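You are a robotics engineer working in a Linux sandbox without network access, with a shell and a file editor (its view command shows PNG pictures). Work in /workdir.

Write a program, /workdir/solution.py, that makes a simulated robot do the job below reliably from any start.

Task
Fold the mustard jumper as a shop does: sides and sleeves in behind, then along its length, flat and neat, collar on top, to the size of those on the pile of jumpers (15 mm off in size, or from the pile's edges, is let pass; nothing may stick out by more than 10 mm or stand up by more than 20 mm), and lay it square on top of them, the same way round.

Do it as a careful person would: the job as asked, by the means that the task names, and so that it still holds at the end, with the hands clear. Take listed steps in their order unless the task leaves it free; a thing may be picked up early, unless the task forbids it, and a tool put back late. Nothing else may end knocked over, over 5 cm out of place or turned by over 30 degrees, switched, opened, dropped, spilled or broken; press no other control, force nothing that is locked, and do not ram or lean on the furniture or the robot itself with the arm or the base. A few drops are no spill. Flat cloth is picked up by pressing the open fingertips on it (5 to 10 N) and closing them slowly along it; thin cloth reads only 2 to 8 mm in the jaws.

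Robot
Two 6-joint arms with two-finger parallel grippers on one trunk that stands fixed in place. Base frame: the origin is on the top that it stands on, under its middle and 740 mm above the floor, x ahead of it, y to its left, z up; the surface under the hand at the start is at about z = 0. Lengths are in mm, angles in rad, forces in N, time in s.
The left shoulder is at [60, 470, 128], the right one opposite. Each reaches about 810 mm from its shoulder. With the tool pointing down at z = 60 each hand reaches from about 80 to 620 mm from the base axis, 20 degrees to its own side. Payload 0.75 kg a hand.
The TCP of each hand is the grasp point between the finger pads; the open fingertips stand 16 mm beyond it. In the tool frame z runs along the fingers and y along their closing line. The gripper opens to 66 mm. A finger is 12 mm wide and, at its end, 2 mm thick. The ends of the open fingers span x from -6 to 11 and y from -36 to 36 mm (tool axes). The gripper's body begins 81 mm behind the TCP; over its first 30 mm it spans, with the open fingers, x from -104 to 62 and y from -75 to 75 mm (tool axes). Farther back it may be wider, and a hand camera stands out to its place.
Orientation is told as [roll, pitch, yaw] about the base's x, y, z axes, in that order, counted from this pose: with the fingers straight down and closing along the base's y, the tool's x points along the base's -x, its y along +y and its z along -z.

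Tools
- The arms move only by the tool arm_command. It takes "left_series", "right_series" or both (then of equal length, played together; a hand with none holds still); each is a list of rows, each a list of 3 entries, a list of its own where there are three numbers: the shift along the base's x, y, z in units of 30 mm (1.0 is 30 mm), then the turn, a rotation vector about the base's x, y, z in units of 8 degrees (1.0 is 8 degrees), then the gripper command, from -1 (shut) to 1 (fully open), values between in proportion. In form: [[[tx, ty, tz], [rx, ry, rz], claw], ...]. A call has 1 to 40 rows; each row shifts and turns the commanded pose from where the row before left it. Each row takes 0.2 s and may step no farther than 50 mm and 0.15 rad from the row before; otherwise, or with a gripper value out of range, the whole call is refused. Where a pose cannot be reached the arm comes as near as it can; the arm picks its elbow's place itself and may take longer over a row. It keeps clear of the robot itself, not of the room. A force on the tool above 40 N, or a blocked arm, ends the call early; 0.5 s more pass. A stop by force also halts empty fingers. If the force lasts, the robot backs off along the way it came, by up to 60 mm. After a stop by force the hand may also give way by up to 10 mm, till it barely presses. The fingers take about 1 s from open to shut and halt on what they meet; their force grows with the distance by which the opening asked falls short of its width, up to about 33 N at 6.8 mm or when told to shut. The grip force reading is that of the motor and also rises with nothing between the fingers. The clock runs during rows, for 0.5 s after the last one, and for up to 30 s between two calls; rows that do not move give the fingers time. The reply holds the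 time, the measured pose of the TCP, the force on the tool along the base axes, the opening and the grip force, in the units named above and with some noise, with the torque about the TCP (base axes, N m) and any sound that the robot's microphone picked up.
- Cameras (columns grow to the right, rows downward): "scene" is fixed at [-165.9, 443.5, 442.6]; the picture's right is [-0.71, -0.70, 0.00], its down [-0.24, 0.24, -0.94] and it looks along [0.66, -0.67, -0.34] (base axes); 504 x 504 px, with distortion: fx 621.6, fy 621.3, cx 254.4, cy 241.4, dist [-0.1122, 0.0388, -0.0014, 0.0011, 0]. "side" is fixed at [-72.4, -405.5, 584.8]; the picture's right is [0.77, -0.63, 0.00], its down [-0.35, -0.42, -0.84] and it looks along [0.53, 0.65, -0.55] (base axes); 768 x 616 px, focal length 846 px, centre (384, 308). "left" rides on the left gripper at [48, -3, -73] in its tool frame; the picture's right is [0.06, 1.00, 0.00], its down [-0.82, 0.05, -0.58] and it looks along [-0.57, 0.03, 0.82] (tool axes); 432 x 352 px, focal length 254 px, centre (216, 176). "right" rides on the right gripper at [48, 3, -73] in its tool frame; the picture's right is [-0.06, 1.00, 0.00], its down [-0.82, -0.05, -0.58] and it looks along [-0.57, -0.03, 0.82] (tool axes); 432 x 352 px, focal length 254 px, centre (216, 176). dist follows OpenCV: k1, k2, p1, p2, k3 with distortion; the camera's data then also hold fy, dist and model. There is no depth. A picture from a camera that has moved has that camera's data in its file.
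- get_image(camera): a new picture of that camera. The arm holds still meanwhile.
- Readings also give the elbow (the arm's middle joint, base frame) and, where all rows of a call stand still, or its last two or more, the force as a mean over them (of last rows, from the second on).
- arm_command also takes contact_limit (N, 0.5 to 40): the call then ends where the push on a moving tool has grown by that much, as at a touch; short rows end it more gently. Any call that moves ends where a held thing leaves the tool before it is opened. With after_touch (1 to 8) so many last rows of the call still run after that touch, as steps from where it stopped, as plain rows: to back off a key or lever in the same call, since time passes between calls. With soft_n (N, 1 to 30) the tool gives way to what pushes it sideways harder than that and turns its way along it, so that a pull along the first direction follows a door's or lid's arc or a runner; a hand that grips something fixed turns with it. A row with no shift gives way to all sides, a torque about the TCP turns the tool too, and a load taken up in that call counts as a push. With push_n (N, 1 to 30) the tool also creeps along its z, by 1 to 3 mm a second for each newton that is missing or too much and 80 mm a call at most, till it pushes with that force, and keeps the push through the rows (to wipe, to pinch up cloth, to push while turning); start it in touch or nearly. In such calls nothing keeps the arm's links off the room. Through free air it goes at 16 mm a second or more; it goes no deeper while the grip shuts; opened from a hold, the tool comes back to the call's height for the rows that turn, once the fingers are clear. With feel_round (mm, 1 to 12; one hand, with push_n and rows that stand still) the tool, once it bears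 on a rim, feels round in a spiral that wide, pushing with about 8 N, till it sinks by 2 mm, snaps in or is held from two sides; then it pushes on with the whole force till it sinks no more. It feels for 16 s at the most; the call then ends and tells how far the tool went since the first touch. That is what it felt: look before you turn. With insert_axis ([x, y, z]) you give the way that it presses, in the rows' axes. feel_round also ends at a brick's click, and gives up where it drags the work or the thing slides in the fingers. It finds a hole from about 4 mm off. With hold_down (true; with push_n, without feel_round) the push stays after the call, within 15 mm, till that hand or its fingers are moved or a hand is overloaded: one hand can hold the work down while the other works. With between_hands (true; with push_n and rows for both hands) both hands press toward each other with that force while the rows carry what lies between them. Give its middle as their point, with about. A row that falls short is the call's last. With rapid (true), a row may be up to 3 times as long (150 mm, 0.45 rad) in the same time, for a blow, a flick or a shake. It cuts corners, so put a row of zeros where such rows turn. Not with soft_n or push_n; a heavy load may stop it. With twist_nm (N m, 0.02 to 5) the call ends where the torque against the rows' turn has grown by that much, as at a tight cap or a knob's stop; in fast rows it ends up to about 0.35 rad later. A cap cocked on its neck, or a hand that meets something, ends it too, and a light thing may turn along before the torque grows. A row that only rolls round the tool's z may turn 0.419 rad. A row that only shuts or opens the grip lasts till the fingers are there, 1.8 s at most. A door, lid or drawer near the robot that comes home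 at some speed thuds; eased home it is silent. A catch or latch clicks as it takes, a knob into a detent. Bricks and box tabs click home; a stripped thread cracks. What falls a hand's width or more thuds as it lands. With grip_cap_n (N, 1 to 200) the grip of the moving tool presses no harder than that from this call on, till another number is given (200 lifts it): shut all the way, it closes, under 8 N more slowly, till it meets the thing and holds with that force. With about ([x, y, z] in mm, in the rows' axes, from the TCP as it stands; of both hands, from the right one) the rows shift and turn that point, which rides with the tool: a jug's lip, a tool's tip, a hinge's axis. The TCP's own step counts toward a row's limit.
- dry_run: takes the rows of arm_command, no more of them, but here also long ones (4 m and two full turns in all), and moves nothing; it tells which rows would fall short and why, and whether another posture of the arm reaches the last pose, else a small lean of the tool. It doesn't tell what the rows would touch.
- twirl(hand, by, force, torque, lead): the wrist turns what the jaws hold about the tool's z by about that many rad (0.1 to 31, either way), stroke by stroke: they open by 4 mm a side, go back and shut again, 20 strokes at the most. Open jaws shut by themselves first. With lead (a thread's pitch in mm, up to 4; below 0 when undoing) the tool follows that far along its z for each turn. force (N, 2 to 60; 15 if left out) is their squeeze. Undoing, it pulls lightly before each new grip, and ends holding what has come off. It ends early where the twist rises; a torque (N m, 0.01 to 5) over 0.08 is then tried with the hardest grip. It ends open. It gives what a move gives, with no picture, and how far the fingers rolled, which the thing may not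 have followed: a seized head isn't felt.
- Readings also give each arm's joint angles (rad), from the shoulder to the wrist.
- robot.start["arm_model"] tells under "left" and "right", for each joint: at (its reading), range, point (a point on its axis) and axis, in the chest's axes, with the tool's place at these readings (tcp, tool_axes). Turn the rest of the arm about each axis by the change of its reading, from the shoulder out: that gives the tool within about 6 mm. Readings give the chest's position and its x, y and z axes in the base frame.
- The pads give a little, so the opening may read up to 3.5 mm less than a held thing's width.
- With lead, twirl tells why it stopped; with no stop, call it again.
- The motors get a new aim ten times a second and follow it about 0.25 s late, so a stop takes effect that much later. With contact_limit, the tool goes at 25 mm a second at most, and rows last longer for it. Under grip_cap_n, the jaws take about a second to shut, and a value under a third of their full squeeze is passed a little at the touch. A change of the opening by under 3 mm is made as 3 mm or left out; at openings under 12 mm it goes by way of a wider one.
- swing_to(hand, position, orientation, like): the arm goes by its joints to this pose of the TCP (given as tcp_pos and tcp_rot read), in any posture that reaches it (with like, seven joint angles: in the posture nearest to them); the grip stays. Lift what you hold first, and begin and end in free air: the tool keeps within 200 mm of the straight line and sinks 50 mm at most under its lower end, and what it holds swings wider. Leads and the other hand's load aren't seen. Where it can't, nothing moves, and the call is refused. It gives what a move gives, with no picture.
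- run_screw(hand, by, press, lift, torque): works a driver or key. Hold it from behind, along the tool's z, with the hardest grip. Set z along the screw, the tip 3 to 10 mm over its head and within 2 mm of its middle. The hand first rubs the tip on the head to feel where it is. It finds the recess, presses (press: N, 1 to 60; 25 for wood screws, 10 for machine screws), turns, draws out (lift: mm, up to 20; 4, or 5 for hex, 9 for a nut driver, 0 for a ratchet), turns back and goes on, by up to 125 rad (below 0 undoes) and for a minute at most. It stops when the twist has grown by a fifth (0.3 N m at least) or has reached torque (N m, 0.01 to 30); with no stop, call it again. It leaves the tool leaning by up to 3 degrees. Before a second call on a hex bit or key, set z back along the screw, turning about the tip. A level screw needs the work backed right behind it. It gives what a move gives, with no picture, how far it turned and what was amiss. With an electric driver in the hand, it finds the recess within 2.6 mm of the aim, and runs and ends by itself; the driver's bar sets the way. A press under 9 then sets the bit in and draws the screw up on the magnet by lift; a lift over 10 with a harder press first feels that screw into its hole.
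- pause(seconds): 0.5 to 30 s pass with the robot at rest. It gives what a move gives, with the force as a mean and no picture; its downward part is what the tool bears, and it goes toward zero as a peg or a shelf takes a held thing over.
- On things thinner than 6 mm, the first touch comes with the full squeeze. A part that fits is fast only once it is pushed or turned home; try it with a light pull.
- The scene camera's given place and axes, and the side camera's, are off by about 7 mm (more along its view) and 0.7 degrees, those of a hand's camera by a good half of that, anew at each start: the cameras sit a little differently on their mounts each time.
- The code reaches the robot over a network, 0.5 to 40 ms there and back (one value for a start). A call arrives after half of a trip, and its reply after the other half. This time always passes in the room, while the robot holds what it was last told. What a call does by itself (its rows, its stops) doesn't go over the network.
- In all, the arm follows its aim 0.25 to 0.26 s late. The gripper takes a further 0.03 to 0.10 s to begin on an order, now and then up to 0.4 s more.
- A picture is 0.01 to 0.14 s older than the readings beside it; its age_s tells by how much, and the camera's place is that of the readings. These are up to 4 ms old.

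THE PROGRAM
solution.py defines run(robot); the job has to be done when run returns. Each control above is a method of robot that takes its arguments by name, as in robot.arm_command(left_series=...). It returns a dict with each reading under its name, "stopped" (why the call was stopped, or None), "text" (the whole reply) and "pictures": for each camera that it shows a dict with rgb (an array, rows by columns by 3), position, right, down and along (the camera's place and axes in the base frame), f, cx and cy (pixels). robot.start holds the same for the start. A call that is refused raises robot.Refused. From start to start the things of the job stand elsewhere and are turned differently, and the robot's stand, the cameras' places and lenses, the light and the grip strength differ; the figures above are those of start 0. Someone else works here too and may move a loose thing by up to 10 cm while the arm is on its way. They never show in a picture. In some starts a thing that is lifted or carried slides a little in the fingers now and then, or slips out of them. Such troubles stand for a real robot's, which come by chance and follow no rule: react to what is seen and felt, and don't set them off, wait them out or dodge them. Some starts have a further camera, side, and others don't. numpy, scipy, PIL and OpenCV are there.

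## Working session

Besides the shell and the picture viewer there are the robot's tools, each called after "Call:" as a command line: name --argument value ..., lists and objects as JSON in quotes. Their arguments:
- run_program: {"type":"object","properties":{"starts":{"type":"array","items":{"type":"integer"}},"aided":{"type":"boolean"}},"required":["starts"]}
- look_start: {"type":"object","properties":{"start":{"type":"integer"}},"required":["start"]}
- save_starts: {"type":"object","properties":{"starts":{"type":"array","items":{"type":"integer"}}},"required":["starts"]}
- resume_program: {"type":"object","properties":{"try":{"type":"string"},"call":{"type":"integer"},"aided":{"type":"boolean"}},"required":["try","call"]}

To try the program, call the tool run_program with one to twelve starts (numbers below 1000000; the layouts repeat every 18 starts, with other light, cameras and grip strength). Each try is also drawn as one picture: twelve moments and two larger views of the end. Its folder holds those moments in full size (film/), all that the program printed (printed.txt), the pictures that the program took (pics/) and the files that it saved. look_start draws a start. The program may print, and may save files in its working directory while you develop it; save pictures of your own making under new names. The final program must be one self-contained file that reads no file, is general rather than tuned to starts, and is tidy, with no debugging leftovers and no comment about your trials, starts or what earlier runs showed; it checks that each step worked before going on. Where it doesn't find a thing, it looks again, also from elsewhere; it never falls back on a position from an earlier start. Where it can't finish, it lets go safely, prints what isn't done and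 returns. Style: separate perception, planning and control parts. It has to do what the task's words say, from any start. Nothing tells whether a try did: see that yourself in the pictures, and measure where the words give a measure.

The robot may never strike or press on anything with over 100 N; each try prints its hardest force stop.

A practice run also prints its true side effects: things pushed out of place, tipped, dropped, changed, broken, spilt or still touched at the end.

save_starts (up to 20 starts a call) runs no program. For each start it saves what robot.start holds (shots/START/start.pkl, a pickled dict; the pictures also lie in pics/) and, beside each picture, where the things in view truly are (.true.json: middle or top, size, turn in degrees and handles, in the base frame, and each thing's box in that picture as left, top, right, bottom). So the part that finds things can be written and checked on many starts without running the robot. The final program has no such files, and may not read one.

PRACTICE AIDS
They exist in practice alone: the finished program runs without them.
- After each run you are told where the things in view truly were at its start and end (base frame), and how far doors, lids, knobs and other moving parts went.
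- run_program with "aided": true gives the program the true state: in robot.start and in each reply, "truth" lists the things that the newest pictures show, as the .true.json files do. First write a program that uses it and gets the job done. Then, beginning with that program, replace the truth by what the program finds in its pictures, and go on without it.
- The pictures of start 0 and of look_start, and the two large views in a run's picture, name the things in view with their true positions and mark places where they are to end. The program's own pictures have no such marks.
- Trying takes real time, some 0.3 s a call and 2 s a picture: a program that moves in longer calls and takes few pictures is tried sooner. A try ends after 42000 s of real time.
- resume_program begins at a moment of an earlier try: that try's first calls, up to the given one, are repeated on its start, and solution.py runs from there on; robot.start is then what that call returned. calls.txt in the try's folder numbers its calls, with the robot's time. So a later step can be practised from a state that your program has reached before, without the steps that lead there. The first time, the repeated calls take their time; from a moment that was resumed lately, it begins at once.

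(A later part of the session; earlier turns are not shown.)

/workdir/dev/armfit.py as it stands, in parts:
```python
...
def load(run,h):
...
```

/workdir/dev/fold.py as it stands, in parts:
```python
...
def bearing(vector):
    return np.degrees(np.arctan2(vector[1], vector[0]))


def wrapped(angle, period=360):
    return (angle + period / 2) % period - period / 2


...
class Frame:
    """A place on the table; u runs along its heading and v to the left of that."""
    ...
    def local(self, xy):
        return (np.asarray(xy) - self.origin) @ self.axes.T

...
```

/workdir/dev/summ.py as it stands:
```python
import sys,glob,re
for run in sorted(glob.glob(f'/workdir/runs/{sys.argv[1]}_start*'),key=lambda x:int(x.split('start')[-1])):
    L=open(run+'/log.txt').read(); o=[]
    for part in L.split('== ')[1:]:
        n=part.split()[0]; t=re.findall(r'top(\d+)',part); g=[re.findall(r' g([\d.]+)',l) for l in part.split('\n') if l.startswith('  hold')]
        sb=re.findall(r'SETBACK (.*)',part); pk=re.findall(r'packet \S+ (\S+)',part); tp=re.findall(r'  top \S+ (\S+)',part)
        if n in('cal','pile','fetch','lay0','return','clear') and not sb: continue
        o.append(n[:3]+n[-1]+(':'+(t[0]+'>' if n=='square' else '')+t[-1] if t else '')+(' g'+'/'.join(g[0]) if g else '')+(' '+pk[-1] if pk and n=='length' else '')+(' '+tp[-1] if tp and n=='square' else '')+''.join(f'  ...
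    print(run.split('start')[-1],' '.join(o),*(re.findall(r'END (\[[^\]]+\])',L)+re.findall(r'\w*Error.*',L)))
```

Call:
run_program --starts '[72,74,76,77,79,80,81,82,84,85,86,88]' --aided true

```text
start 72: the program ran to its end; ended at 410 s after 327 calls; force stops 0; side effects: none; picture: runs/025_start72/film.png
truly, at the start (base frame, mm): mustard jumper middle [367.0, 0.0, 2.0], its own corners (two of the hem, then the upper outer ends) [[468.0, 353.0, 6.0], [468.0, -353.0, 6.0], [225.0, -164.0, 1.0], [225.0, 164.0, 1.0]], the middle of its top edge [184.0, 0.0, 2.0], 100% lying open; folded blue jumper middle [398.0, 563.0, 64.0], turned 90.0 degrees; folded red jumper middle [393.0, 562.0, 38.0], turned 91.0 degrees; folded green jumper middle [397.0, 557.0, 13.0], turned 88.0 degrees
truly, at the end (base frame, mm): mustard jumper middle [413.0, 548.0, 91.0], its own corners (two of the hem, then the upper outer ends) [[465.0, 572.0, 93.0], [462.0, 508.0, 94.0], [336.0, 585.0, 91.0], [345.0, 507.0, 86.0]], the middle of its top edge [301.0, 546.0, 65.0], 24% lying open; folded blue jumper middle [398.0, 548.0, 64.0], turned 89.0 degrees; folded red jumper middle [394.0, 548.0, 38.0], turned 90.0 degrees; folded green jumper middle [394.0, 545.0, 13.0], turned 89.0 degrees

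start 74: the program ran to its end; ended at 413 s after 340 calls; force stops 0; side effects: none; picture: runs/025_start74/film.png
truly, at the start (base frame, mm): mustard jumper middle [277.0, -64.0, 2.0], its own corners (two of the hem, then the upper outer ends) [[372.0, 291.0, 6.0], [384.0, -415.0, 6.0], [138.0, -231.0, 1.0], [133.0, 98.0, 1.0]], the middle of its top edge [94.0, -67.0, 2.0], 100% lying open; folded blue jumper middle [274.0, 561.0, 64.0], turned 122.0 degrees; folded red jumper middle [268.0, 552.0, 38.0], turned 123.0 degrees; folded green jumper middle [278.0, 549.0, 13.0], turned 120.0 degrees
truly, at the end (base frame, mm): mustard jumper middle [290.0, 553.0, 90.0], its own corners (two of the hem, then the upper outer ends) [[323.0, 601.0, 90.0], [347.0, 543.0, 88.0], [231.0, 561.0, 84.0], [253.0, 484.0, 81.0]], the middle of its top edge [183.0, 506.0, 78.0], 25% lying open; folded blue jumper middle [266.0, 539.0, 64.0], turned 123.0 degrees; folded red jumper middle [260.0, 530.0, 38.0], turned 124.0 degrees; folded green jumper middle [268.0, 530.0, 13.0], turned 120.0 degrees

start 76: the program ran to its end; ended at 382 s after 323 calls; force stops 0; side effects: none; picture: runs/025_start76/film.png
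truly, at the start (base frame, mm): mustard jumper middle [383.0, -10.0, 2.0], its own corners (two of the hem, then the upper outer ends) [[527.0, 328.0, 6.0], [439.0, -373.0, 6.0], [222.0, -155.0, 1.0], [263.0, 171.0, 1.0]], the middle of its top edge [201.0, 13.0, 2.0], 100% lying open
truly, at the end (base frame, mm): mustard jumper middle [446.0, 553.0, 91.0], its own corners (two of the hem, then the upper outer ends) [[515.0, 567.0, 94.0], [474.0, 494.0, 91.0], [412.0, 621.0, 86.0], [360.0, 559.0, 81.0]], the middle of its top edge [338.0, 597.0, 68.0], 25% lying open; folded red jumper middle [429.0, 566.0, 38.0], turned 68.0 degrees; folded green jumper middle [434.0, 561.0, 13.0], turned 64.0 degrees

start 77: the program ran to its end; ended at 487 s after 395 calls; force stops 0; side effects: none; picture: runs/025_start77/film.png
truly, at the start (base frame, mm): mustard jumper middle [417.0, -144.0, 2.0], its own corners (two of the hem, then the upper outer ends) [[506.0, 213.0, 6.0], [530.0, -493.0, 6.0], [281.0, -313.0, 1.0], [270.0, 15.0, 1.0]], the middle of its top edge [234.0, -150.0, 2.0], 100% lying open; folded blue jumper middle [425.0, 427.0, 64.0], turned 100.0 degrees
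truly, at the end (base frame, mm): mustard jumper middle [459.0, 414.0, 92.0], its own corners (two of the hem, then the upper outer ends) [[509.0, 463.0, 98.0], [513.0, 375.0, 86.0], [405.0, 441.0, 89.0], [394.0, 367.0, 87.0]], the middle of its top edge [344.0, 408.0, 78.0], 25% lying open; folded blue jumper middle [426.0, 409.0, 64.0], turned 96.0 degrees; folded red jumper middle [423.0, 400.0, 38.0], turned 96.0 degrees; folded green jumper middle [415.0, 400.0, 13.0], turned 94.0 degrees

start 79: the program ran to its end; ended at 412 s after 334 calls; force stops 0; side effects: none; picture: runs/025_start79/film.png
truly, at the start (base frame, mm): mustard jumper middle [406.0, -65.0, 2.0], its own corners (two of the hem, then the upper outer ends) [[511.0, 287.0, 6.0], [503.0, -419.0, 6.0], [263.0, -228.0, 1.0], [266.0, 101.0, 1.0]], the middle of its top edge [223.0, -63.0, 2.0], 100% lying open
truly, at the end (base frame, mm): mustard jumper middle [467.0, 558.0, 91.0], its own corners (two of the hem, then the upper outer ends) [[491.0, 616.0, 90.0], [510.0, 532.0, 84.0], [362.0, 565.0, 79.0], [431.0, 509.0, 87.0]], the middle of its top edge [357.0, 512.0, 76.0], 25% lying open; folded blue jumper middle [445.0, 546.0, 64.0], turned 109.0 degrees; folded red jumper middle [442.0, 534.0, 38.0], turned 110.0 degrees; folded green jumper middle [446.0, 530.0, 13.0], turned 108.0 degrees

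start 80: the program ran to its end; ended at 763 s after 560 calls; force stops 0; side effects: none; picture: runs/025_start80/film.png
truly, at the start (base frame, mm): mustard jumper middle [305.0, -62.0, 2.0], its own corners (two of the hem, then the upper outer ends) [[368.0, 300.0, 6.0], [443.0, -403.0, 6.0], [182.0, -241.0, 1.0], [147.0, 86.0, 1.0]], the middle of its top edge [123.0, -82.0, 2.0], 100% lying open; folded blue jumper middle [333.0, 529.0, 64.0], turned 81.0 degrees; folded red jumper middle [325.0, 530.0, 38.0], turned 82.0 degrees; folded green jumper middle [331.0, 524.0, 13.0], turned 79.0 degrees
truly, at the end (base frame, mm): mustard jumper middle [370.0, 496.0, 92.0], its own corners (two of the hem, then the upper outer ends) [[440.0, 519.0, 90.0], [401.0, 459.0, 85.0], [296.0, 520.0, 83.0], [315.0, 468.0, 85.0]], the middle of its top edge [254.0, 529.0, 73.0], 23% lying open; folded blue jumper middle [347.0, 499.0, 64.0], turned 78.0 degrees; folded red jumper middle [333.0, 522.0, 38.0], turned 80.0 degrees; folded green jumper middle [339.0, 517.0, 13.0], turned 77.0 degrees

start 81: the program ran to its end; ended at 418 s after 358 calls; force stops 0; side effects: none; picture: runs/025_start81/film.png
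truly, at the start (base frame, mm): mustard jumper middle [317.0, 0.0, 2.0], its own corners (two of the hem, then the upper outer ends) [[418.0, 353.0, 6.0], [418.0, -353.0, 6.0], [175.0, -164.0, 1.0], [175.0, 164.0, 1.0]], the middle of its top edge [134.0, 0.0, 2.0], 100% lying open
truly, at the end (base frame, mm): mustard jumper middle [326.0, 550.0, 90.0], its own corners (two of the hem, then the upper outer ends) [[370.0, 594.0, 83.0], [370.0, 504.0, 97.0], [253.0, 606.0, 87.0], [282.0, 516.0, 90.0]], the middle of its top edge [211.0, 539.0, 63.0], 26% lying open; folded blue jumper middle [311.0, 548.0, 64.0], turned 100.0 degrees; folded red jumper middle [309.0, 535.0, 38.0], turned 101.0 degrees; folded green jumper middle [315.0, 537.0, 13.0], turned 97.0 degrees

start 82: the program ran to its end; ended at 439 s after 367 calls; force stops 0; side effects: none; picture: runs/025_start82/film.png
truly, at the start (base frame, mm): mustard jumper middle [377.0, -44.0, 2.0], its own corners (two of the hem, then the upper outer ends) [[494.0, 304.0, 6.0], [462.0, -402.0, 6.0], [228.0, -202.0, 1.0], [243.0, 126.0, 1.0]], the middle of its top edge [194.0, -36.0, 2.0], 100% lying open; folded blue jumper middle [329.0, 533.0, 64.0], turned 74.0 degrees; folded red jumper middle [324.0, 535.0, 38.0], turned 75.0 degrees; folded green jumper middle [329.0, 528.0, 13.0], turned 73.0 degrees
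truly, at the end (base frame, mm): mustard jumper middle [354.0, 512.0, 91.0], its own corners (two of the hem, then the upper outer ends) [[410.0, 530.0, 93.0], [387.0, 451.0, 103.0], [284.0, 580.0, 86.0], [294.0, 506.0, 84.0]], the middle of its top edge [242.0, 567.0, 72.0], 25% lying open; folded blue jumper middle [327.0, 511.0, 64.0], turned 74.0 degrees; folded red jumper middle [323.0, 515.0, 38.0], turned 75.0 degrees; folded green jumper middle [329.0, 512.0, 13.0], turned 71.0 degrees

start 84: the program ran to its end; ended at 375 s after 326 calls; force stops 0; side effects: none; picture: runs/025_start84/film.png
truly, at the start (base frame, mm): mustard jumper middle [267.0, 50.0, 2.0], its own corners (two of the hem, then the upper outer ends) [[368.0, 403.0, 6.0], [368.0, -303.0, 6.0], [125.0, -114.0, 1.0], [125.0, 214.0, 1.0]], the middle of its top edge [84.0, 50.0, 2.0], 100% lying open
truly, at the end (base frame, mm): mustard jumper middle [317.0, 592.0, 91.0], its own corners (two of the hem, then the upper outer ends) [[361.0, 646.0, 96.0], [367.0, 575.0, 90.0], [242.0, 613.0, 87.0], [252.0, 549.0, 83.0]], the middle of its top edge [207.0, 553.0, 78.0], 24% lying open; folded blue jumper middle [290.0, 587.0, 64.0], turned 110.0 degrees; folded red jumper middle [288.0, 575.0, 38.0], turned 111.0 degrees; folded green jumper middle [294.0, 573.0, 13.0], turned 108.0 degrees

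start 85: the program ran to its end; ended at 401 s after 337 calls; force stops 0; side effects: none; picture: runs/025_start85/film.png
truly, at the start (base frame, mm): mustard jumper middle [340.0, -64.0, 2.0], its own corners (two of the hem, then the upper outer ends) [[383.0, 301.0, 6.0], [496.0, -396.0, 6.0], [226.0, -249.0, 1.0], [174.0, 76.0, 1.0]], the middle of its top edge [159.0, -93.0, 2.0], 100% lying open; folded green jumper middle [377.0, 532.0, 13.0], turned 105.0 degrees
truly, at the end (base frame, mm): mustard jumper middle [409.0, 542.0, 92.0], its own corners (two of the hem, then the upper outer ends) [[460.0, 593.0, 98.0], [440.0, 529.0, 84.0], [339.0, 525.0, 84.0], [348.0, 498.0, 82.0]], the middle of its top edge [289.0, 522.0, 75.0], 23% lying open; folded red jumper middle [377.0, 523.0, 38.0], turned 105.0 degrees; folded green jumper middle [377.0, 519.0, 13.0], turned 102.0 degrees

start 86: the program ran to its end; ended at 355 s after 300 calls; force stops 0; side effects: none; picture: runs/025_start86/film.png
truly, at the start (base frame, mm): mustard jumper middle [342.0, -170.0, 2.0], its own corners (two of the hem, then the upper outer ends) [[507.0, 158.0, 6.0], [375.0, -536.0, 6.0], [172.0, -305.0, 1.0], [234.0, 18.0, 1.0]], the middle of its top edge [162.0, -136.0, 2.0], 100% lying open; folded blue jumper middle [394.0, 413.0, 64.0], turned 95.0 degrees; folded red jumper middle [390.0, 405.0, 38.0], turned 96.0 degrees; folded green jumper middle [397.0, 403.0, 13.0], turned 93.0 degrees
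truly, at the end (base frame, mm): mustard jumper middle [399.0, 401.0, 91.0], its own corners (two of the hem, then the upper outer ends) [[449.0, 456.0, 90.0], [455.0, 359.0, 84.0], [340.0, 426.0, 85.0], [348.0, 348.0, 91.0]], the middle of its top edge [283.0, 400.0, 78.0], 24% lying open; folded blue jumper middle [370.0, 401.0, 64.0], turned 94.0 degrees; folded red jumper middle [366.0, 394.0, 38.0], turned 95.0 degrees; folded green jumper middle [372.0, 394.0, 13.0], turned 92.0 degrees

start 88: the program ran to its end; ended at 438 s after 358 calls; force stops 0; side effects: none; picture: runs/025_start88/film.png
truly, at the start (base frame, mm): mustard jumper middle [441.0, 10.0, 2.0], its own corners (two of the hem, then the upper outer ends) [[536.0, 365.0, 6.0], [548.0, -341.0, 6.0], [302.0, -157.0, 1.0], [297.0, 172.0, 1.0]], the middle of its top edge [258.0, 7.0, 2.0], 100% lying open
truly, at the end (base frame, mm): mustard jumper middle [476.0, 573.0, 92.0], its own corners (two of the hem, then the upper outer ends) [[531.0, 577.0, 96.0], [481.0, 509.0, 96.0], [441.0, 659.0, 81.0], [410.0, 588.0, 87.0]], the middle of its top edge [368.0, 619.0, 67.0], 25% lying open; folded blue jumper middle [462.0, 585.0, 64.0], turned 69.0 degrees; folded green jumper middle [466.0, 584.0, 13.0], turned 65.0 degrees
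```

```bash
cd /workdir/dev; python3 summ.py 025 | cut -c1-260; A=1 python3 sheet.py 025 'side2_map@-1,length_end_*,square_left@1,square_left@-1,return_left@-1,clear_end_*' 12 2400
```

```text
72 sleL:22 g2.5 sleR:30 g2.6 sid1:32 g3.0 sid2:34 g2.3 lenh:49 g3.9 172x188 turn:45 layy:45 g10.4 sque:118>118 168x183
74 sleL:21 g2.4 sleR:23 g2.4 sid1:30 g2.4 sid2:35 g2.4 lenh:51 g2.8 175x190 turn:44 layy:44 g9.2 sque:115>114 185x190
76 sleL:22 g2.5 sleR:31 g2.7 sid1:34 g2.7 sid2:33 g2.5 lenh:49 g3.8 169x186 turn:48 layy:48 g8.5 sque:114>114 178x186
77 sleL:19 g2.4 [a hand fell short of its a] sleR:22 g2.4 sid1:32 g2.7 sid2:35 g2.2 lenh:48 g3.5 174x187 turn:43 layy:43 g8.9 sque:115>117 175x187 ['the jumper may not lie square on the pile']
79 sleL:24 g2.3 sleR:30 g2.5 sid1:33 g6.9 sid2:33 g2.5 lenh:48 g3.4 173x183 turn:45 layy:45 g9.0 sque:115>115 184x187
80 sleL:21 g2.6 sleR:22 g2.2 sid1:31 g2.6 sid2:30 g2.2 lenh:46 g2.6 167x178 turn:41 layy:41 g8.8 sque:114>114 187x171 retn:114 [the pile does not go back ] ['could not return: the pile does not go back to its place']
81 sleL:18 g2.6 sleR:28 g2.6 sid1:31 g1.0 sid2:31 g5.8 lenh:50 g2.6 170x185 turn:47 layy:47 g7.7 sque:124>115 179x196
82 sleL:20 g2.5 sleR:30 g2.7 sid1:30 g2.5 sid2:34 g2.3 lenh:56 g2.3 168x180 turn:48 layy:48 g8.9 sque:129>121 182x180 ['the jumper may not lie square on the pile']
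84 sleL:21 g2.7 sleR:23 g2.7 sid1:30 g3.3 sid2:31 g3.3 lenh:46 g2.4 168x184 turn:42 layy:42 g10.5 sque:112>112 181x179
85 sleL:22 g2.4 sleR:32 g1.9 sid1:32 g2.9 sid2:33 g7.2 lenh:51 g2.4 169x177 turn:46 layy:46 g10.3 sque:120>120 183x167
86 sleL:32 g2.0 sleR:26 g2.4 sid1:29 g2.4 sid2:27 g2.4 lenh:52 g2.8 171x187 turn:46 layy:46 g12.0 sque:113>113 176x180
88 call:10 [the pictures of the jumper] sleL:29 g2.2 sleR:31 g2.2 sid1:36 g3.1 sid2:33 g3.9 lenh:53 g3.1 169x195 turn:50 layy:50 g7.3 sque:126>120 171x183
```

View /tmp/s.png

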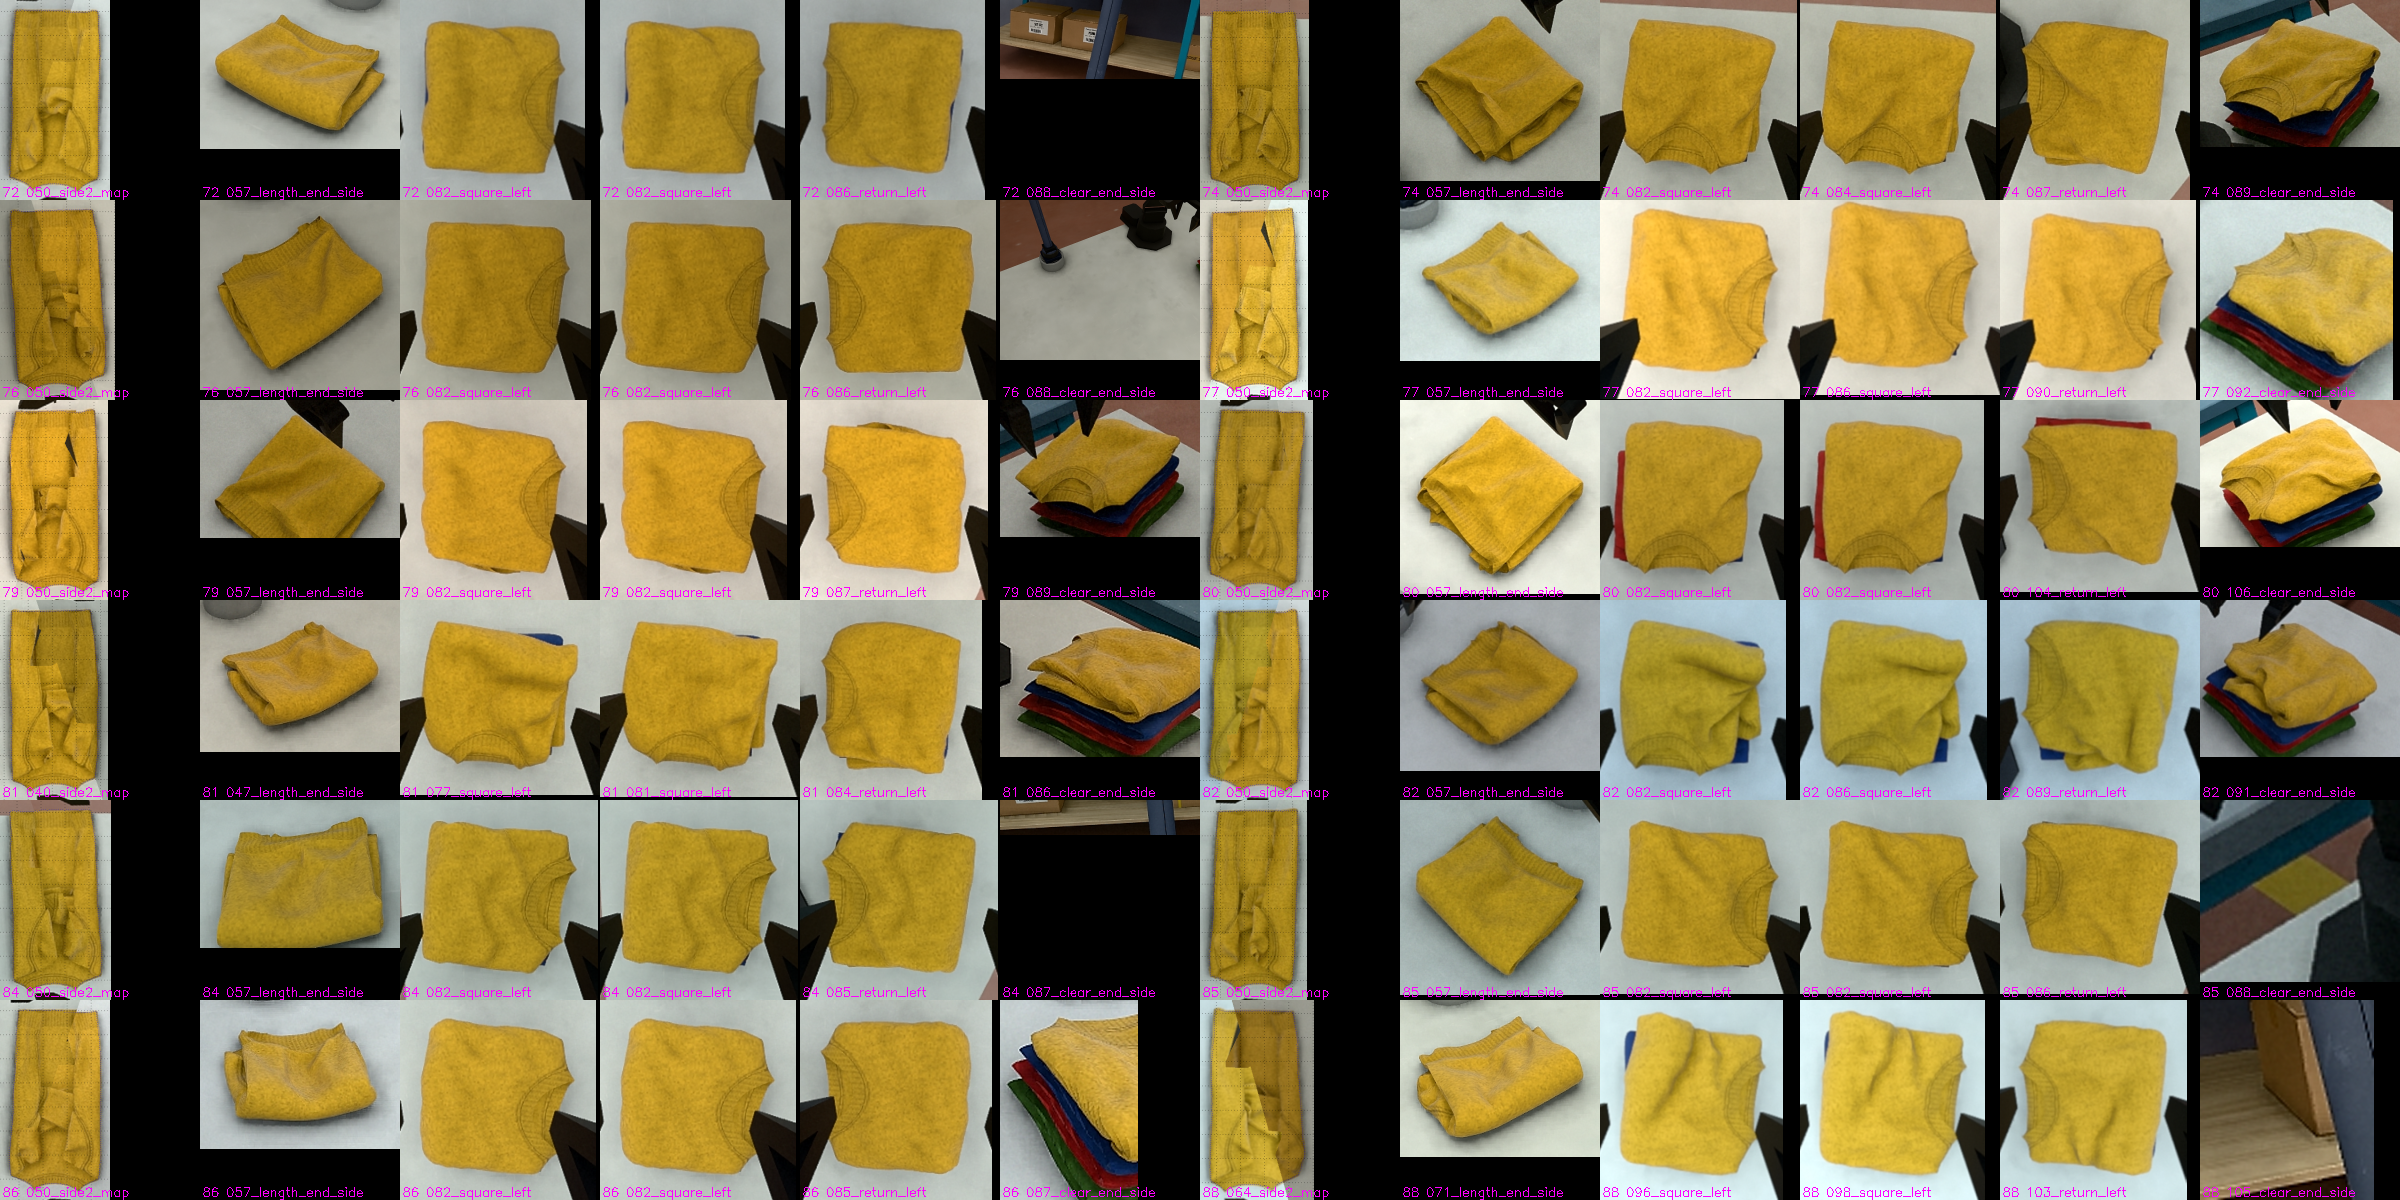

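```bash
cd /workdir/dev; python3 - <<'E'
import pickle,glob
f=sorted(glob.glob('../runs/025_start74/*_return_left.pkl'))[-1]
for t in pickle.load(open(f,'rb'))['truth']: print(t)
E
ls ../runs/025_start74 | grep -v pkl; ls ../runs/025_start74/film; sed -n '/== fetch/,$p' ../runs/025_start80/log.txt | cut -c1-190 | grep -v slid | head -50
```

```text
{'name': 'mustard jumper', 'centre': [290.0, 553.0, 90.0], 'corners': [[308.0, 658.0, 91.0], [160.0, 588.0, 82.0], [241.0, 432.0, 91.0], [388.0, 496.0, 92.0]], 'top_z': 114.0, 'own_corners': [[323.0, 601.0, 90.0], [347.0, 543.0, 88.0], [231.0, 561.0, 84.0], [253.0, 484.0, 81.0]], 'lies_open': 0.25, 'neck': [183.0, 506.0, 78.0]}
{'name': 'folded blue jumper', 'centre': [266.0, 539.0, 64.0], 'size': [184.0, 183.0, 26.0], 'yaw': 123.0, 'tilt': 0, 'foot_top_z': [51.0, 77.0]}
{'name': 'folded red jumper', 'centre': [260.0, 530.0, 38.0], 'size': [184.0, 183.0, 26.0], 'yaw': 124.0, 'tilt': 0, 'foot_top_z': [25.0, 52.0]}
{'name': 'folded green jumper', 'centre': [268.0, 530.0, 13.0], 'size': [184.0, 183.0, 26.0], 'yaw': 120.0, 'tilt': 0, 'foot_top_z': [-1.0, 27.0]}
calls.txt
ck_cal.pk
ck_clear.pk
ck_fetch.pk
ck_lay.pk
ck_length.pk
ck_pile.pk
ck_return.pk
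ck_side1.pk
ck_side2.pk
ck_sleeveL.pk
ck_sleeveR.pk
ck_square.pk
ck_turn.pk
film
film.png
fold_copy.txt
log.txt
pics
printed.txt
solution.py
00_0s.png
01_36s.png
02_55s.png
03_85s.png
04_105s.png
05_135s.png
06_160s.png
07_199s.png
08_236s.png
09_293s.png
10_349s.png
11_413s.png
== fetch call 205 t 247 real 2434
  top (327,523,-9.6) 172x167 h64  T:M neck[386, -149, 2] c[282, -145, 13] top41 b(333,529,-9) r(325,530,-8) g(331,524,-11)
  press |l [327, 523, 68] e[1, 1, 13] F16 g65.8
  top (337,176,4.0) 171x166 h64  T:M neck[386, -149, 2] c[282, -145, 13] top41 b(342,176,5) r(325,202,4) g(331,201,2)
== lay call 226 t 279 real 2477
  top (336,174,4.2) 171x166 h64  T:M neck[386, -149, 2] c[282, -145, 13] top41 b(342,176,5) r(325,202,4) g(331,201,2)
  packet (296,-149,-8.2) 168x179 h0  T:M neck[386, -149, 2] c[282, -145, 13] top41 b(342,176,5) r(325,202,4) g(331,201,2)
  across [-90, 86] [-90, 90] [-87, 92] along [-82, 82] [-84, 86] [-88, 83] [-84, 91] [-80, 89]
  press |l [235, -89, 14] e[0, -5, 15] F8 g45.8 |r [220, -192, 11] e[1, 3, 13] F10 g45.9
  hold |l [238, -90, 15] e[3, -6, 16] F14 g8.8
  hold |r [222, -192, 11] e[3, 3, 13] F9 g8.3
  hold |l [391, 229, 113] e[-6, -4, 3] F-0 g7.4 |r [400, 124, 112] e[-5, 0, 2] F0 g7.8
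  level |l [394, 228, 103] e[-3, -4, 8] F2 g7.4 |r [401, 125, 103] e[-4, 1, 6] F3 g7.8
== square call 253 t 326 real 3687
  press |l [377, 228, 90] e[1, -4, 15] F11 g65.9 |r [384, 124, 91] e[0, 3, 19] F10 g65.9
  press |l [322, 225, 90] e[0, -3, 13] F8 g65.9 |r [330, 119, 91] e[1, 1, 12] F10 g65.8
  top (338,178,3.0) 187x171 h89  T:M neck[245, 179, 74] c[365, 180, 92] top114 b(342,176,5) r(326,202,4) g(331,201,2)
== return call 291 t 360 real 4304
  top (337,179,3.3) 186x169 h92  T:M neck[245, 179, 74] c[365, 180, 92] top114 b(342,176,5) r(326,202,4) g(331,201,2)
  press |l [346, 45, 2] e[3, -2, 10] F14 g65.9
  shoved [343.0, 75.0, 6.0, -87.0, -32.0, 0.0] [310.0, 420.0, 6.0, -100.0, -32.0, 0.0]
  top (341,486,-11.3) 188x167 h92  T:M neck[251, 518, 73] c[369, 488, 92] top114 b(345,490,-10) r(330,512,-8) g(336,508,-11)
  top (341,486,-12.2) 185x170 h92  T:M neck[251, 518, 73] c[369, 488, 92] top114 b(345,490,-10) r(330,512,-8) g(336,508,-11)
  press |l [312, 357, 4] e[0, 0, 10] F10 g65.9
  shoved [319.0, 384.0, 6.0, -102.0, -32.0, 0.0] [320.0, 421.0, 6.0, -101.0, -32.0, 0.0]
  top (342,492,-12.3) 186x167 h92  T:M neck[253, 526, 73] c[370, 493, 92] top114 b(347,497,-11) r(332,519,-9) g(338,515,-12)
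  press |l [314, 363, 4] e[1, 0, 10] F9 g65.9
  shoved [319.0, 391.0, 6.0, -102.0, -32.0, 0.0] [320.0, 422.0, 6.0, -101.0, -32.0, 0.0]
  top (342,493,-12.5) 186x167 h92  T:M neck[253, 526, 73] c[370, 494, 92] top114 b(347,497,-11) r(332,519,-9) g(338,515,-13)
  press |l [314, 363, 3] e[1, 0, 9] F8 g65.9
  shoved [319.0, 391.0, 6.0, -103.0, -32.0, 0.0] [320.0, 422.0, 6.0, -101.0, -32.0, 0.0]
  top (342,493,-12.8) 186x168 h92  T:M neck[253, 527, 73] c[370, 494, 92] top114 b(347,497,-12) r(332,520,-9) g(338,515,-13)
  press |l [314, 364, 4] e[2, 0, 10] F7 g65.9
  shoved [319.0, 392.0, 6.0, -103.0, -32.0, 0.0] [320.0, 422.0, 6.0, -102.0, -32.0, 0.0]
  SETBACK the pile does not go back to its place
  top (342,493,-13.2) 186x168 h92  T:M neck[253, 527, 73] c[370, 494, 92] top114 b(347,497,-12) r(332,520,-9) g(338,515,-13)
  press |l [313, 363, 4] e[2, -1, 10] F10 g65.9
  shoved [318.0, 392.0, 6.0, -103.0, -32.0, 0.0] [320.0, 422.0, 6.0, -102.0, -32.0, 0.0]
  top (342,493,-13.2) 186x168 h92  T:M neck[253, 527, 73] c[370, 494, 92] top114 b(347,497,-12) r(332,520,-9) g(338,515,-13)
  press |l [313, 362, 4] e[2, -2, 10] F9 g65.9
  shoved [318.0, 392.0, 6.0, -103.0, -32.0, 0.0] [320.0, 422.0, 6.0, -102.0, -32.0, 0.0]
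  top (342,493,-13.3) 186x168 h92  T:M neck[253, 527, 73] c[370, 494, 92] top114 b(347,497,-12) r(332,520,-9) g(338,515,-13)
  press |l [313, 362, 4] e[2, -2, 12] F14 g65.9
  shoved [318.0, 392.0, 6.0, -103.0, -32.0, 0.0] [320.0, 422.0, 6.0, -102.0, -32.0, 0.0]
  top (340,496,-12.9) 186x167 h92  T:M neck[253, 527, 73] c[370, 494, 92] top114 b(347,497,-12) r(332,520,-9) g(338,515,-13)
  press |l [310, 367, 4] e[-1, 0, 10] F8 g65.9
  shoved [317.0, 395.0, 6.0, -103.0, -32.0, 0.0] [319.0, 422.0, 6.0, -102.0, -32.0, 0.0]
  top (342,493,-12.6) 187x167 h92  T:M neck[253, 527, 73] c[370, 494, 92] top114 b(347,497,-12) r(332,520,-9) g(338,515,-13)
  press |l [312, 365, 4] e[-1, 1, 10] F10 g65.9
  shoved [319.0, 392.0, 6.0, -103.0, -32.0, 0.0] [320.0, 422.0, 6.0, -101.0, -32.0, 0.0]
```

View /workdir/runs/025_start74/film.png

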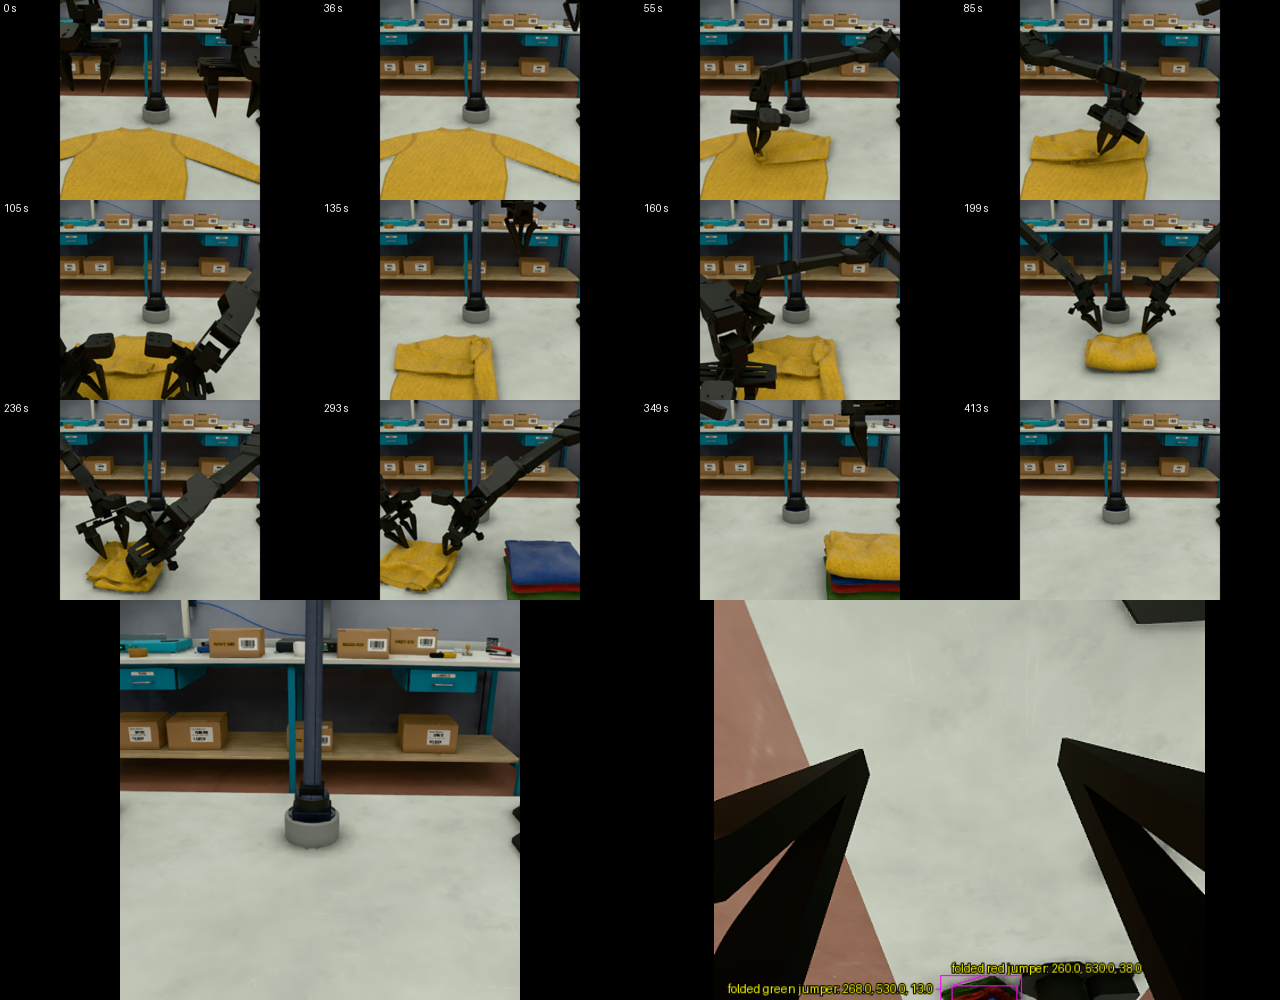

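```bash
cd /workdir/dev; cat > score.py <<'E'
"""True rectangle of the cloth in the top slab's frame."""
import sys,glob,pickle,numpy as np,fold as F
def rect(T):
    m=[t for t in T if 'must' in t['name']]; b=[t for t in T if 'blue' in t['name']]
    if not(m and b): return None
    m,b=m[0],b[0]; f=F.Frame(*b['centre'][:2],b['yaw']-90); c=f.local(np.array(m['corners'])[:,:2]); mid=(c+np.roll(c,1,0))/2
    e=c[1]-c[0]; a=F.wrapped(F.bearing(e),90); g=[t for t in T if 'green' in t['name']]
    return dict(near=mid[:,0].min(),far=mid[:,0].max(),right=mid[:,1].min(),left=mid[:,1].max(),turn=a,top=m['top_z']-77,neck=np.r_[f.local(m['neck'][:2]),m['neck'][2]],green=f.local(g[0]['centre'][:2]) if g else np.zeros(2))
def show(r): return f"u[{r['near']:4.0f} {r['far']:4.0f}] v[{r['right']:4.0f} {r['left']:4.0f}] {r['far']-r['near']:.0f}x{r['left']-r['right']:.0f} turn{r['turn']:3.0f} top{r['top']:.0f} neck{np.int_(r['neck']).tolist()}"
if __name__=='__main__':
  for run in sorted(glob.glob(f'/workdir/runs/{sys.argv[1]}_start*'),key=lambda x:int(x.split('start')[-1])):
    o=[]
    for pat,k in(('square_left',0),('[sr][qe]*_left',-1)):
        fs=sorted(glob.glob(f'{run}/*_{pat}.pkl')); rs=[r for r in(rect(pickle.load(open(f,'rb'))['truth'] or []) for f in (fs[:2] if k==0 else fs[-6:])) if r]
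        if rs and (not o or abs(rs[k]['far']-last['far'])+abs(rs[k]['left']-last['left'])>3): last=rs[k]; o.append(show(last))
    if o: print(run.split('start')[-1],' => '.join(o),'green',np.int_(last['green']).tolist())
E
python3 score.py 024; python3 score.py 025; for s in 72 74 76 77 79 80 81 82 84 85 86 88; do echo $s $(sed -n '/== lay/,/== return/p' ../runs/025_start$s/log.txt | grep -E "^  top" | sed 's/T:.*top[0-9]* //; s/ r(.*//' | tr -s ' ' | tr '\n' '|'); done
```

```text
6 u[ -98   78] v[ -84   77] 176x161 turn  2 top49 neck[-102, -10, 57] => u[ -97   84] v[ -84   80] 181x164 turn  2 top41 neck[-101, -9, 56] green [-1, -4]
9 u[ -85   79] v[ -81   84] 164x164 turn  2 top46 neck[-92, 13, 78] => u[ -83   89] v[ -81   81] 173x163 turn  0 top38 neck[-92, 13, 78] green [1, -9]
15 u[-104   71] v[ -82   88] 175x170 turn -6 top37 neck[-102, 24, 53] => u[-103   72] v[ -82   90] 175x173 turn -6 top34 neck[-100, 24, 52] green [1, -9]
33 u[-102   72] v[ -78   78] 174x156 turn -3 top40 neck[-100, 15, 57] => u[-103   74] v[ -78   79] 177x157 turn -2 top37 neck[-100, 14, 57] green [0, -11]
42 u[ -96   85] v[ -91   65] 181x156 turn 10 top49 neck[-99, 5, 73] => u[ -87   89] v[ -90   75] 176x164 turn  3 top45 neck[-97, 6, 73] green [-1, -5]
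45 u[ -82   78] v[ -86   83] 160x169 turn -8 top42 neck[-97, 9, 72] => u[ -79   82] v[ -90   84] 161x173 turn -6 top37 neck[-97, 9, 72] green [1, -9]
51 u[ -97   70] v[ -74   88] 167x162 turn -9 top43 neck[-100, 16, 57] => u[ -96   74] v[ -75   88] 170x163 turn -9 top39 neck[-98, 17, 58] green [1, -9]
60 u[ -62   92] v[ -81   81] 154x162 turn  3 top60 neck[-73, 4, 78] => u[ -62   95] v[ -83   81] 157x164 turn  3 top44 neck[-73, 4, 78] green [-2, -3]
63 u[ -90   77] v[ -92   78] 167x170 turn -4 top45 neck[-99, 0, 64] => u[ -88   84] v[ -92   79] 173x171 turn -4 top38 neck[-98, 1, 65] green [1, -10]
69 u[ -94   69] v[ -88   82] 164x170 turn-12 top43 neck[-102, 14, 52] green [2, -9]
72 u[ -86   73] v[ -92   90] 159x182 turn  3 top41 neck[-98, -3, 66] green [0, -5]
74 u[ -71   91] v[ -89   88] 162x177 turn -5 top38 neck[-88, 16, 78] green [0, -6]
76 u[ -86   83] v[ -90   86] 169x176 turn -4 top37 neck[-98, -2, 68] green [-2, -5]
77 u[ -67   92] v[ -91   88] 159x179 turn -3 top38 neck[-80, 7, 78] green [3, -3]
79 u[ -79   89] v[ -85   90] 169x175 turn  5 top38 neck[-93, -5, 75] green [3, -2]
80 u[ -85   87] v[ -85   77] 173x162 turn -1 top37 neck[-96, 11, 74] green [-8, 25]
81 u[ -89   73] v[ -87   86] 161x172 turn -5 top47 neck[-100, 7, 63] => u[ -88   79] v[ -86   87] 167x173 turn -5 top38 neck[-100, 8, 63] green [2, -11]
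82 u[ -93   80] v[ -71   82] 173x152 turn -1 top52 neck[-95, 35, 72] => u[ -85   86] v[ -71   91] 171x162 turn  3 top45 neck[-97, 30, 72] green [1, 1]
84 u[ -72   91] v[ -92   86] 163x178 turn -8 top35 neck[-90, -4, 78] green [-1, -6]
85 u[ -86   92] v[ -87   74] 178x160 turn  7 top43 neck[-95, 8, 76] green [0, -5]
86 u[ -75   88] v[ -86   82] 163x169 turn  0 top36 neck[-86, 4, 78] green [1, -4]
88 u[ -85   72] v[ -89   89] 157x178 turn -4 top49 neck[-99, -3, 67] => u[ -88   78] v[ -86   89] 165x175 turn -7 top42 neck[-99, -1, 67] green [4, 0]
72 top (336,171,-11.5) 171x167 h65 b(340,171,-11)| top (331,172,-10.2) 168x183 h95 b(340,171,-11)|
74 top (339,172,-0.4) 171x166 h66 b(339,175,0)| top (345,176,-4.5) 186x191 h86 b(339,176,0)| top (344,175,-4.0) 185x190 h86 b(339,176,0)|
76 top (341,174,-5.6) 174x169 h60 b(341,173,-5)| top (340,174,-4.9) 178x186 h93 b(342,173,-5)|
77 top (341,171,-22.2) 168x164 h71 b(350,173,-22)| top (351,170,-26.0) 175x187 h102 b(350,174,-22)| top (352,169,-26.8) 175x188 h101 b(350,174,-22)| top (352,169,-26.3) 175x187 h102 b(350,174,-22)|
79 top (338,173,-24.3) 171x167 h62 b(337,172,-24)| top (342,176,-24.2) 184x187 h89 b(337,172,-24)|
80 top (336,174,4.2) 171x166 h64 b(342,176,5)| top (338,178,3.0) 187x171 h89 b(342,176,5)|
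81 top (339,170,4.7) 169x164 h69 b(340,167,5)| top (332,173,-0.8) 169x195 h88 b(340,168,5)| top (334,173,0.5) 174x195 h84 b(340,168,5)| top (335,173,1.3) 179x196 h82 b(340,168,5)|
82 top (339,176,5.2) 170x165 h70 b(342,170,6)| top (337,184,-1.9) 178x181 h89 b(343,170,6)| top (338,182,0.2) 181x180 h88 b(343,170,6)| top (339,182,0.9) 182x180 h88 b(343,170,6)|
84 top (336,171,-1.9) 170x165 h68 b(336,170,-2)| top (340,168,-3.8) 181x179 h94 b(337,171,-2)|
85 top (338,171,-14.6) 171x166 h67 b(337,172,-14)| top (339,168,-16.2) 183x167 h96 b(337,172,-14)|
86 top (338,169,-15.2) 170x166 h67 b(341,166,-15)| top (343,165,-13.8) 176x180 h97 b(341,166,-15)|
88 top (339,169,-9.7) 174x170 h60 b(345,168,-9)| top (334,174,-13.9) 168x183 h91 b(345,168,-9)| top (336,173,-13.1) 171x183 h91 b(345,168,-9)|
```

```bash
cd /workdir/dev; python3 - <<'E'
import pickle,glob,numpy as np,fold as F,re
np.set_printoptions(suppress=True,precision=0,linewidth=200)
def T(f): return [t for t in pickle.load(open(f,'rb'))['truth'] if 'must' in t['name']][0]
t=T(sorted(glob.glob('../runs/025_start72/*_cal_left.pkl'))[0]); print(t)
for s in (72,74,76,84,86):
  for st in('sleeveR','side2','length','turn'):
    f=sorted(glob.glob(f'../runs/025_start{s}/*_{st}_map.pkl'))[-1]; t=T(f); c=np.array(t['corners'])[:,:2]
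    e=c[1]-c[0]; h=F.wrapped(F.bearing(e),90); fr=F.Frame(*c.mean(0),h); l=fr.local(c); p=fr.local(pickle.load(open(f,'rb'))['shape'])
    print(s,st,'h%.0f'%h,'rect',np.ptp(l,axis=0),'outline',p.min(0),p.max(0),np.ptp(p,axis=0),'neck',fr.local(t['neck'][:2]),'centre',fr.local(t['centre'][:2]),'z',np.array(t['corners'])[:,2],t['lies_open'])
E
cat ../shots/0/pics/*scene*.true.json 2>/dev/null | head -c 1500; ls ../shots/0/pics ../start0/pics
```

```text
{'name': 'mustard jumper', 'centre': [367.0, 0.0, 2.0], 'corners': [[468.0, 354.0, 2.0], [282.0, 247.0, 1.0], [282.0, -247.0, 1.0], [468.0, -354.0, 2.0]], 'top_z': 10.0, 'own_corners': [[468.0, 353.0, 6.0], [468.0, -353.0, 6.0], [225.0, -164.0, 1.0], [225.0, 164.0, 1.0]], 'lies_open': 1.0, 'neck': [184.0, 0.0, 2.0]}
72 sleeveR h-7 rect [345. 343.] outline [-225. -198.] [166. 157.] [392. 354.] neck [-204.  -26.] centre [-36.  -5.] z [2. 5. 5. 4.] 0.74
72 side2 h-2 rect [354. 187.] outline [-203.  -97.] [172.  92.] [375. 189.] neck [-188.   -6.] centre [-21.  -2.] z [ 6.  5. 11.  2.] 0.47
72 length h2 rect [179. 172.] outline [-92. -94.] [ 88. 104.] [180. 198.] neck [-70.   8.] centre [29.  0.] z [21. 10. 16. 34.] 0.24
72 turn h-23 rect [170. 176.] outline [-101.  -97.] [79. 98.] [180. 196.] neck [68. -5.] centre [-31.  -0.] z [23. 26.  5. 11.] 0.24
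74 sleeveR h-5 rect [345. 349.] outline [-224. -203.] [164. 157.] [388. 360.] neck [-203.  -24.] centre [-38.  -5.] z [2. 5. 8. 4.] 0.74
74 side2 h-1 rect [354. 182.] outline [-200.  -99.] [175.  89.] [375. 188.] neck [-188.   -8.] centre [-23.  -3.] z [2. 5. 7. 0.] 0.47
74 length h7 rect [177. 180.] outline [ -95. -106.] [95. 92.] [189. 198.] neck [-70.  -7.] centre [29. -7.] z [16. 16.  4. 30.] 0.24
74 turn h-14 rect [170. 179.] outline [-98. -93.] [ 86. 103.] [184. 196.] neck [70. 10.] centre [-29.   7.] z [25. 16. 13.  2.] 0.24
76 sleeveR h-6 rect [314. 336.] outline [-214. -178.] [156. 172.] [370. 350.] neck [-202.    5.] centre [-34.   1.] z [5. 7. 4. 2.] 0.74
76 side2 h2 rect [357. 178.] outline [-198.  -97.] [176.  96.] [374. 193.] neck [-187.   10.] centre [-19.   1.] z [ 8.  4. 11.  2.] 0.47
76 length h6 rect [174. 175.] outline [-95. -94.] [87. 99.] [182. 193.] neck [-87.  15.] centre [21.  5.] z [27. 12.  9. 27.] 0.23
76 turn h-16 rect [159. 185.] outline [-86. -97.] [92. 99.] [179. 196.] neck [ 85. -22.] centre [-20.  -2.] z [14. 17.  5.  8.] 0.23
84 sleeveR h-6 rect [339. 355.] outline [-219. -200.] [167. 154.] [385. 354.] neck [-206.  -18.] centre [-40.  -8.] z [ 2. 10.  4.  4.] 0.74
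84 side2 h2 rect [356. 180.] outline [-197.  -93.] [178.  93.] [375. 186.] neck [-187.    9.] centre [-22.  -1.] z [10.  2.  9. 10.] 0.45
84 length h3 rect [174. 172.] outline [-85. -94.] [93. 95.] [178. 190.] neck [-73.  12.] centre [29.  0.] z [16.  4.  7. 30.] 0.23
84 turn h-16 rect [170. 176.] outline [-92. -92.] [ 84. 101.] [176. 193.] neck [ 75. -14.] centre [-25.   2.] z [23. 14.  3. 14.] 0.23
86 sleeveR h-8 rect [320. 331.] outline [-217. -168.] [164. 174.] [381. 342.] neck [-203.    8.] centre [-36.   3.] z [ 4. 10.  5.  2.] 0.73
86 side2 h-3 rect [353. 178.] outline [-201.  -96.] [173.  93.] [375. 189.] neck [-187.   -8.] centre [-21.  -4.] z [ 5.  4. 11.  4.] 0.46
86 length h1 rect [176. 179.] outline [-88. -93.] [96. 99.] [184. 192.] neck [-62.  -5.] centre [34. -1.] z [25. 16. 16. 11.] 0.24
86 turn h-34 rect [167. 183.] outline [-107.  -91.] [ 78. 101.] [185. 192.] neck [60. 10.] centre [-36.   0.] z [ 8. 27. 10.  2.] 0.24
{"time_s": 0.0, "things": [{"name": "mustard jumper", "centre": [367.0, 0.0, 2.0], "corners": [[468.0, 354.0, 2.0], [282.0, 247.0, 1.0], [282.0, -247.0, 1.0], [468.0, -354.0, 2.0]], "top_z": 10.0, "own_corners": [[468.0, 353.0, 6.0], [468.0, -353.0, 6.0], [225.0, -164.0, 1.0], [225.0, 164.0, 1.0]], "lies_open": 1.0, "neck": [184.0, 0.0, 2.0], "box": [-15, 279, 364, 510]}]}../shots/0/pics:
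000_left.json
000_left.png
000_left.true.json
000_right.json
000_right.png
000_right.true.json
000_scene.json
000_scene.png
000_scene.true.json
000_side.json
000_side.png
000_side.true.json

../start0/pics:
000_left.json
000_left.png
000_right.json
000_right.png
000_scene.json
000_scene.png
000_side.json
000_side.png
```

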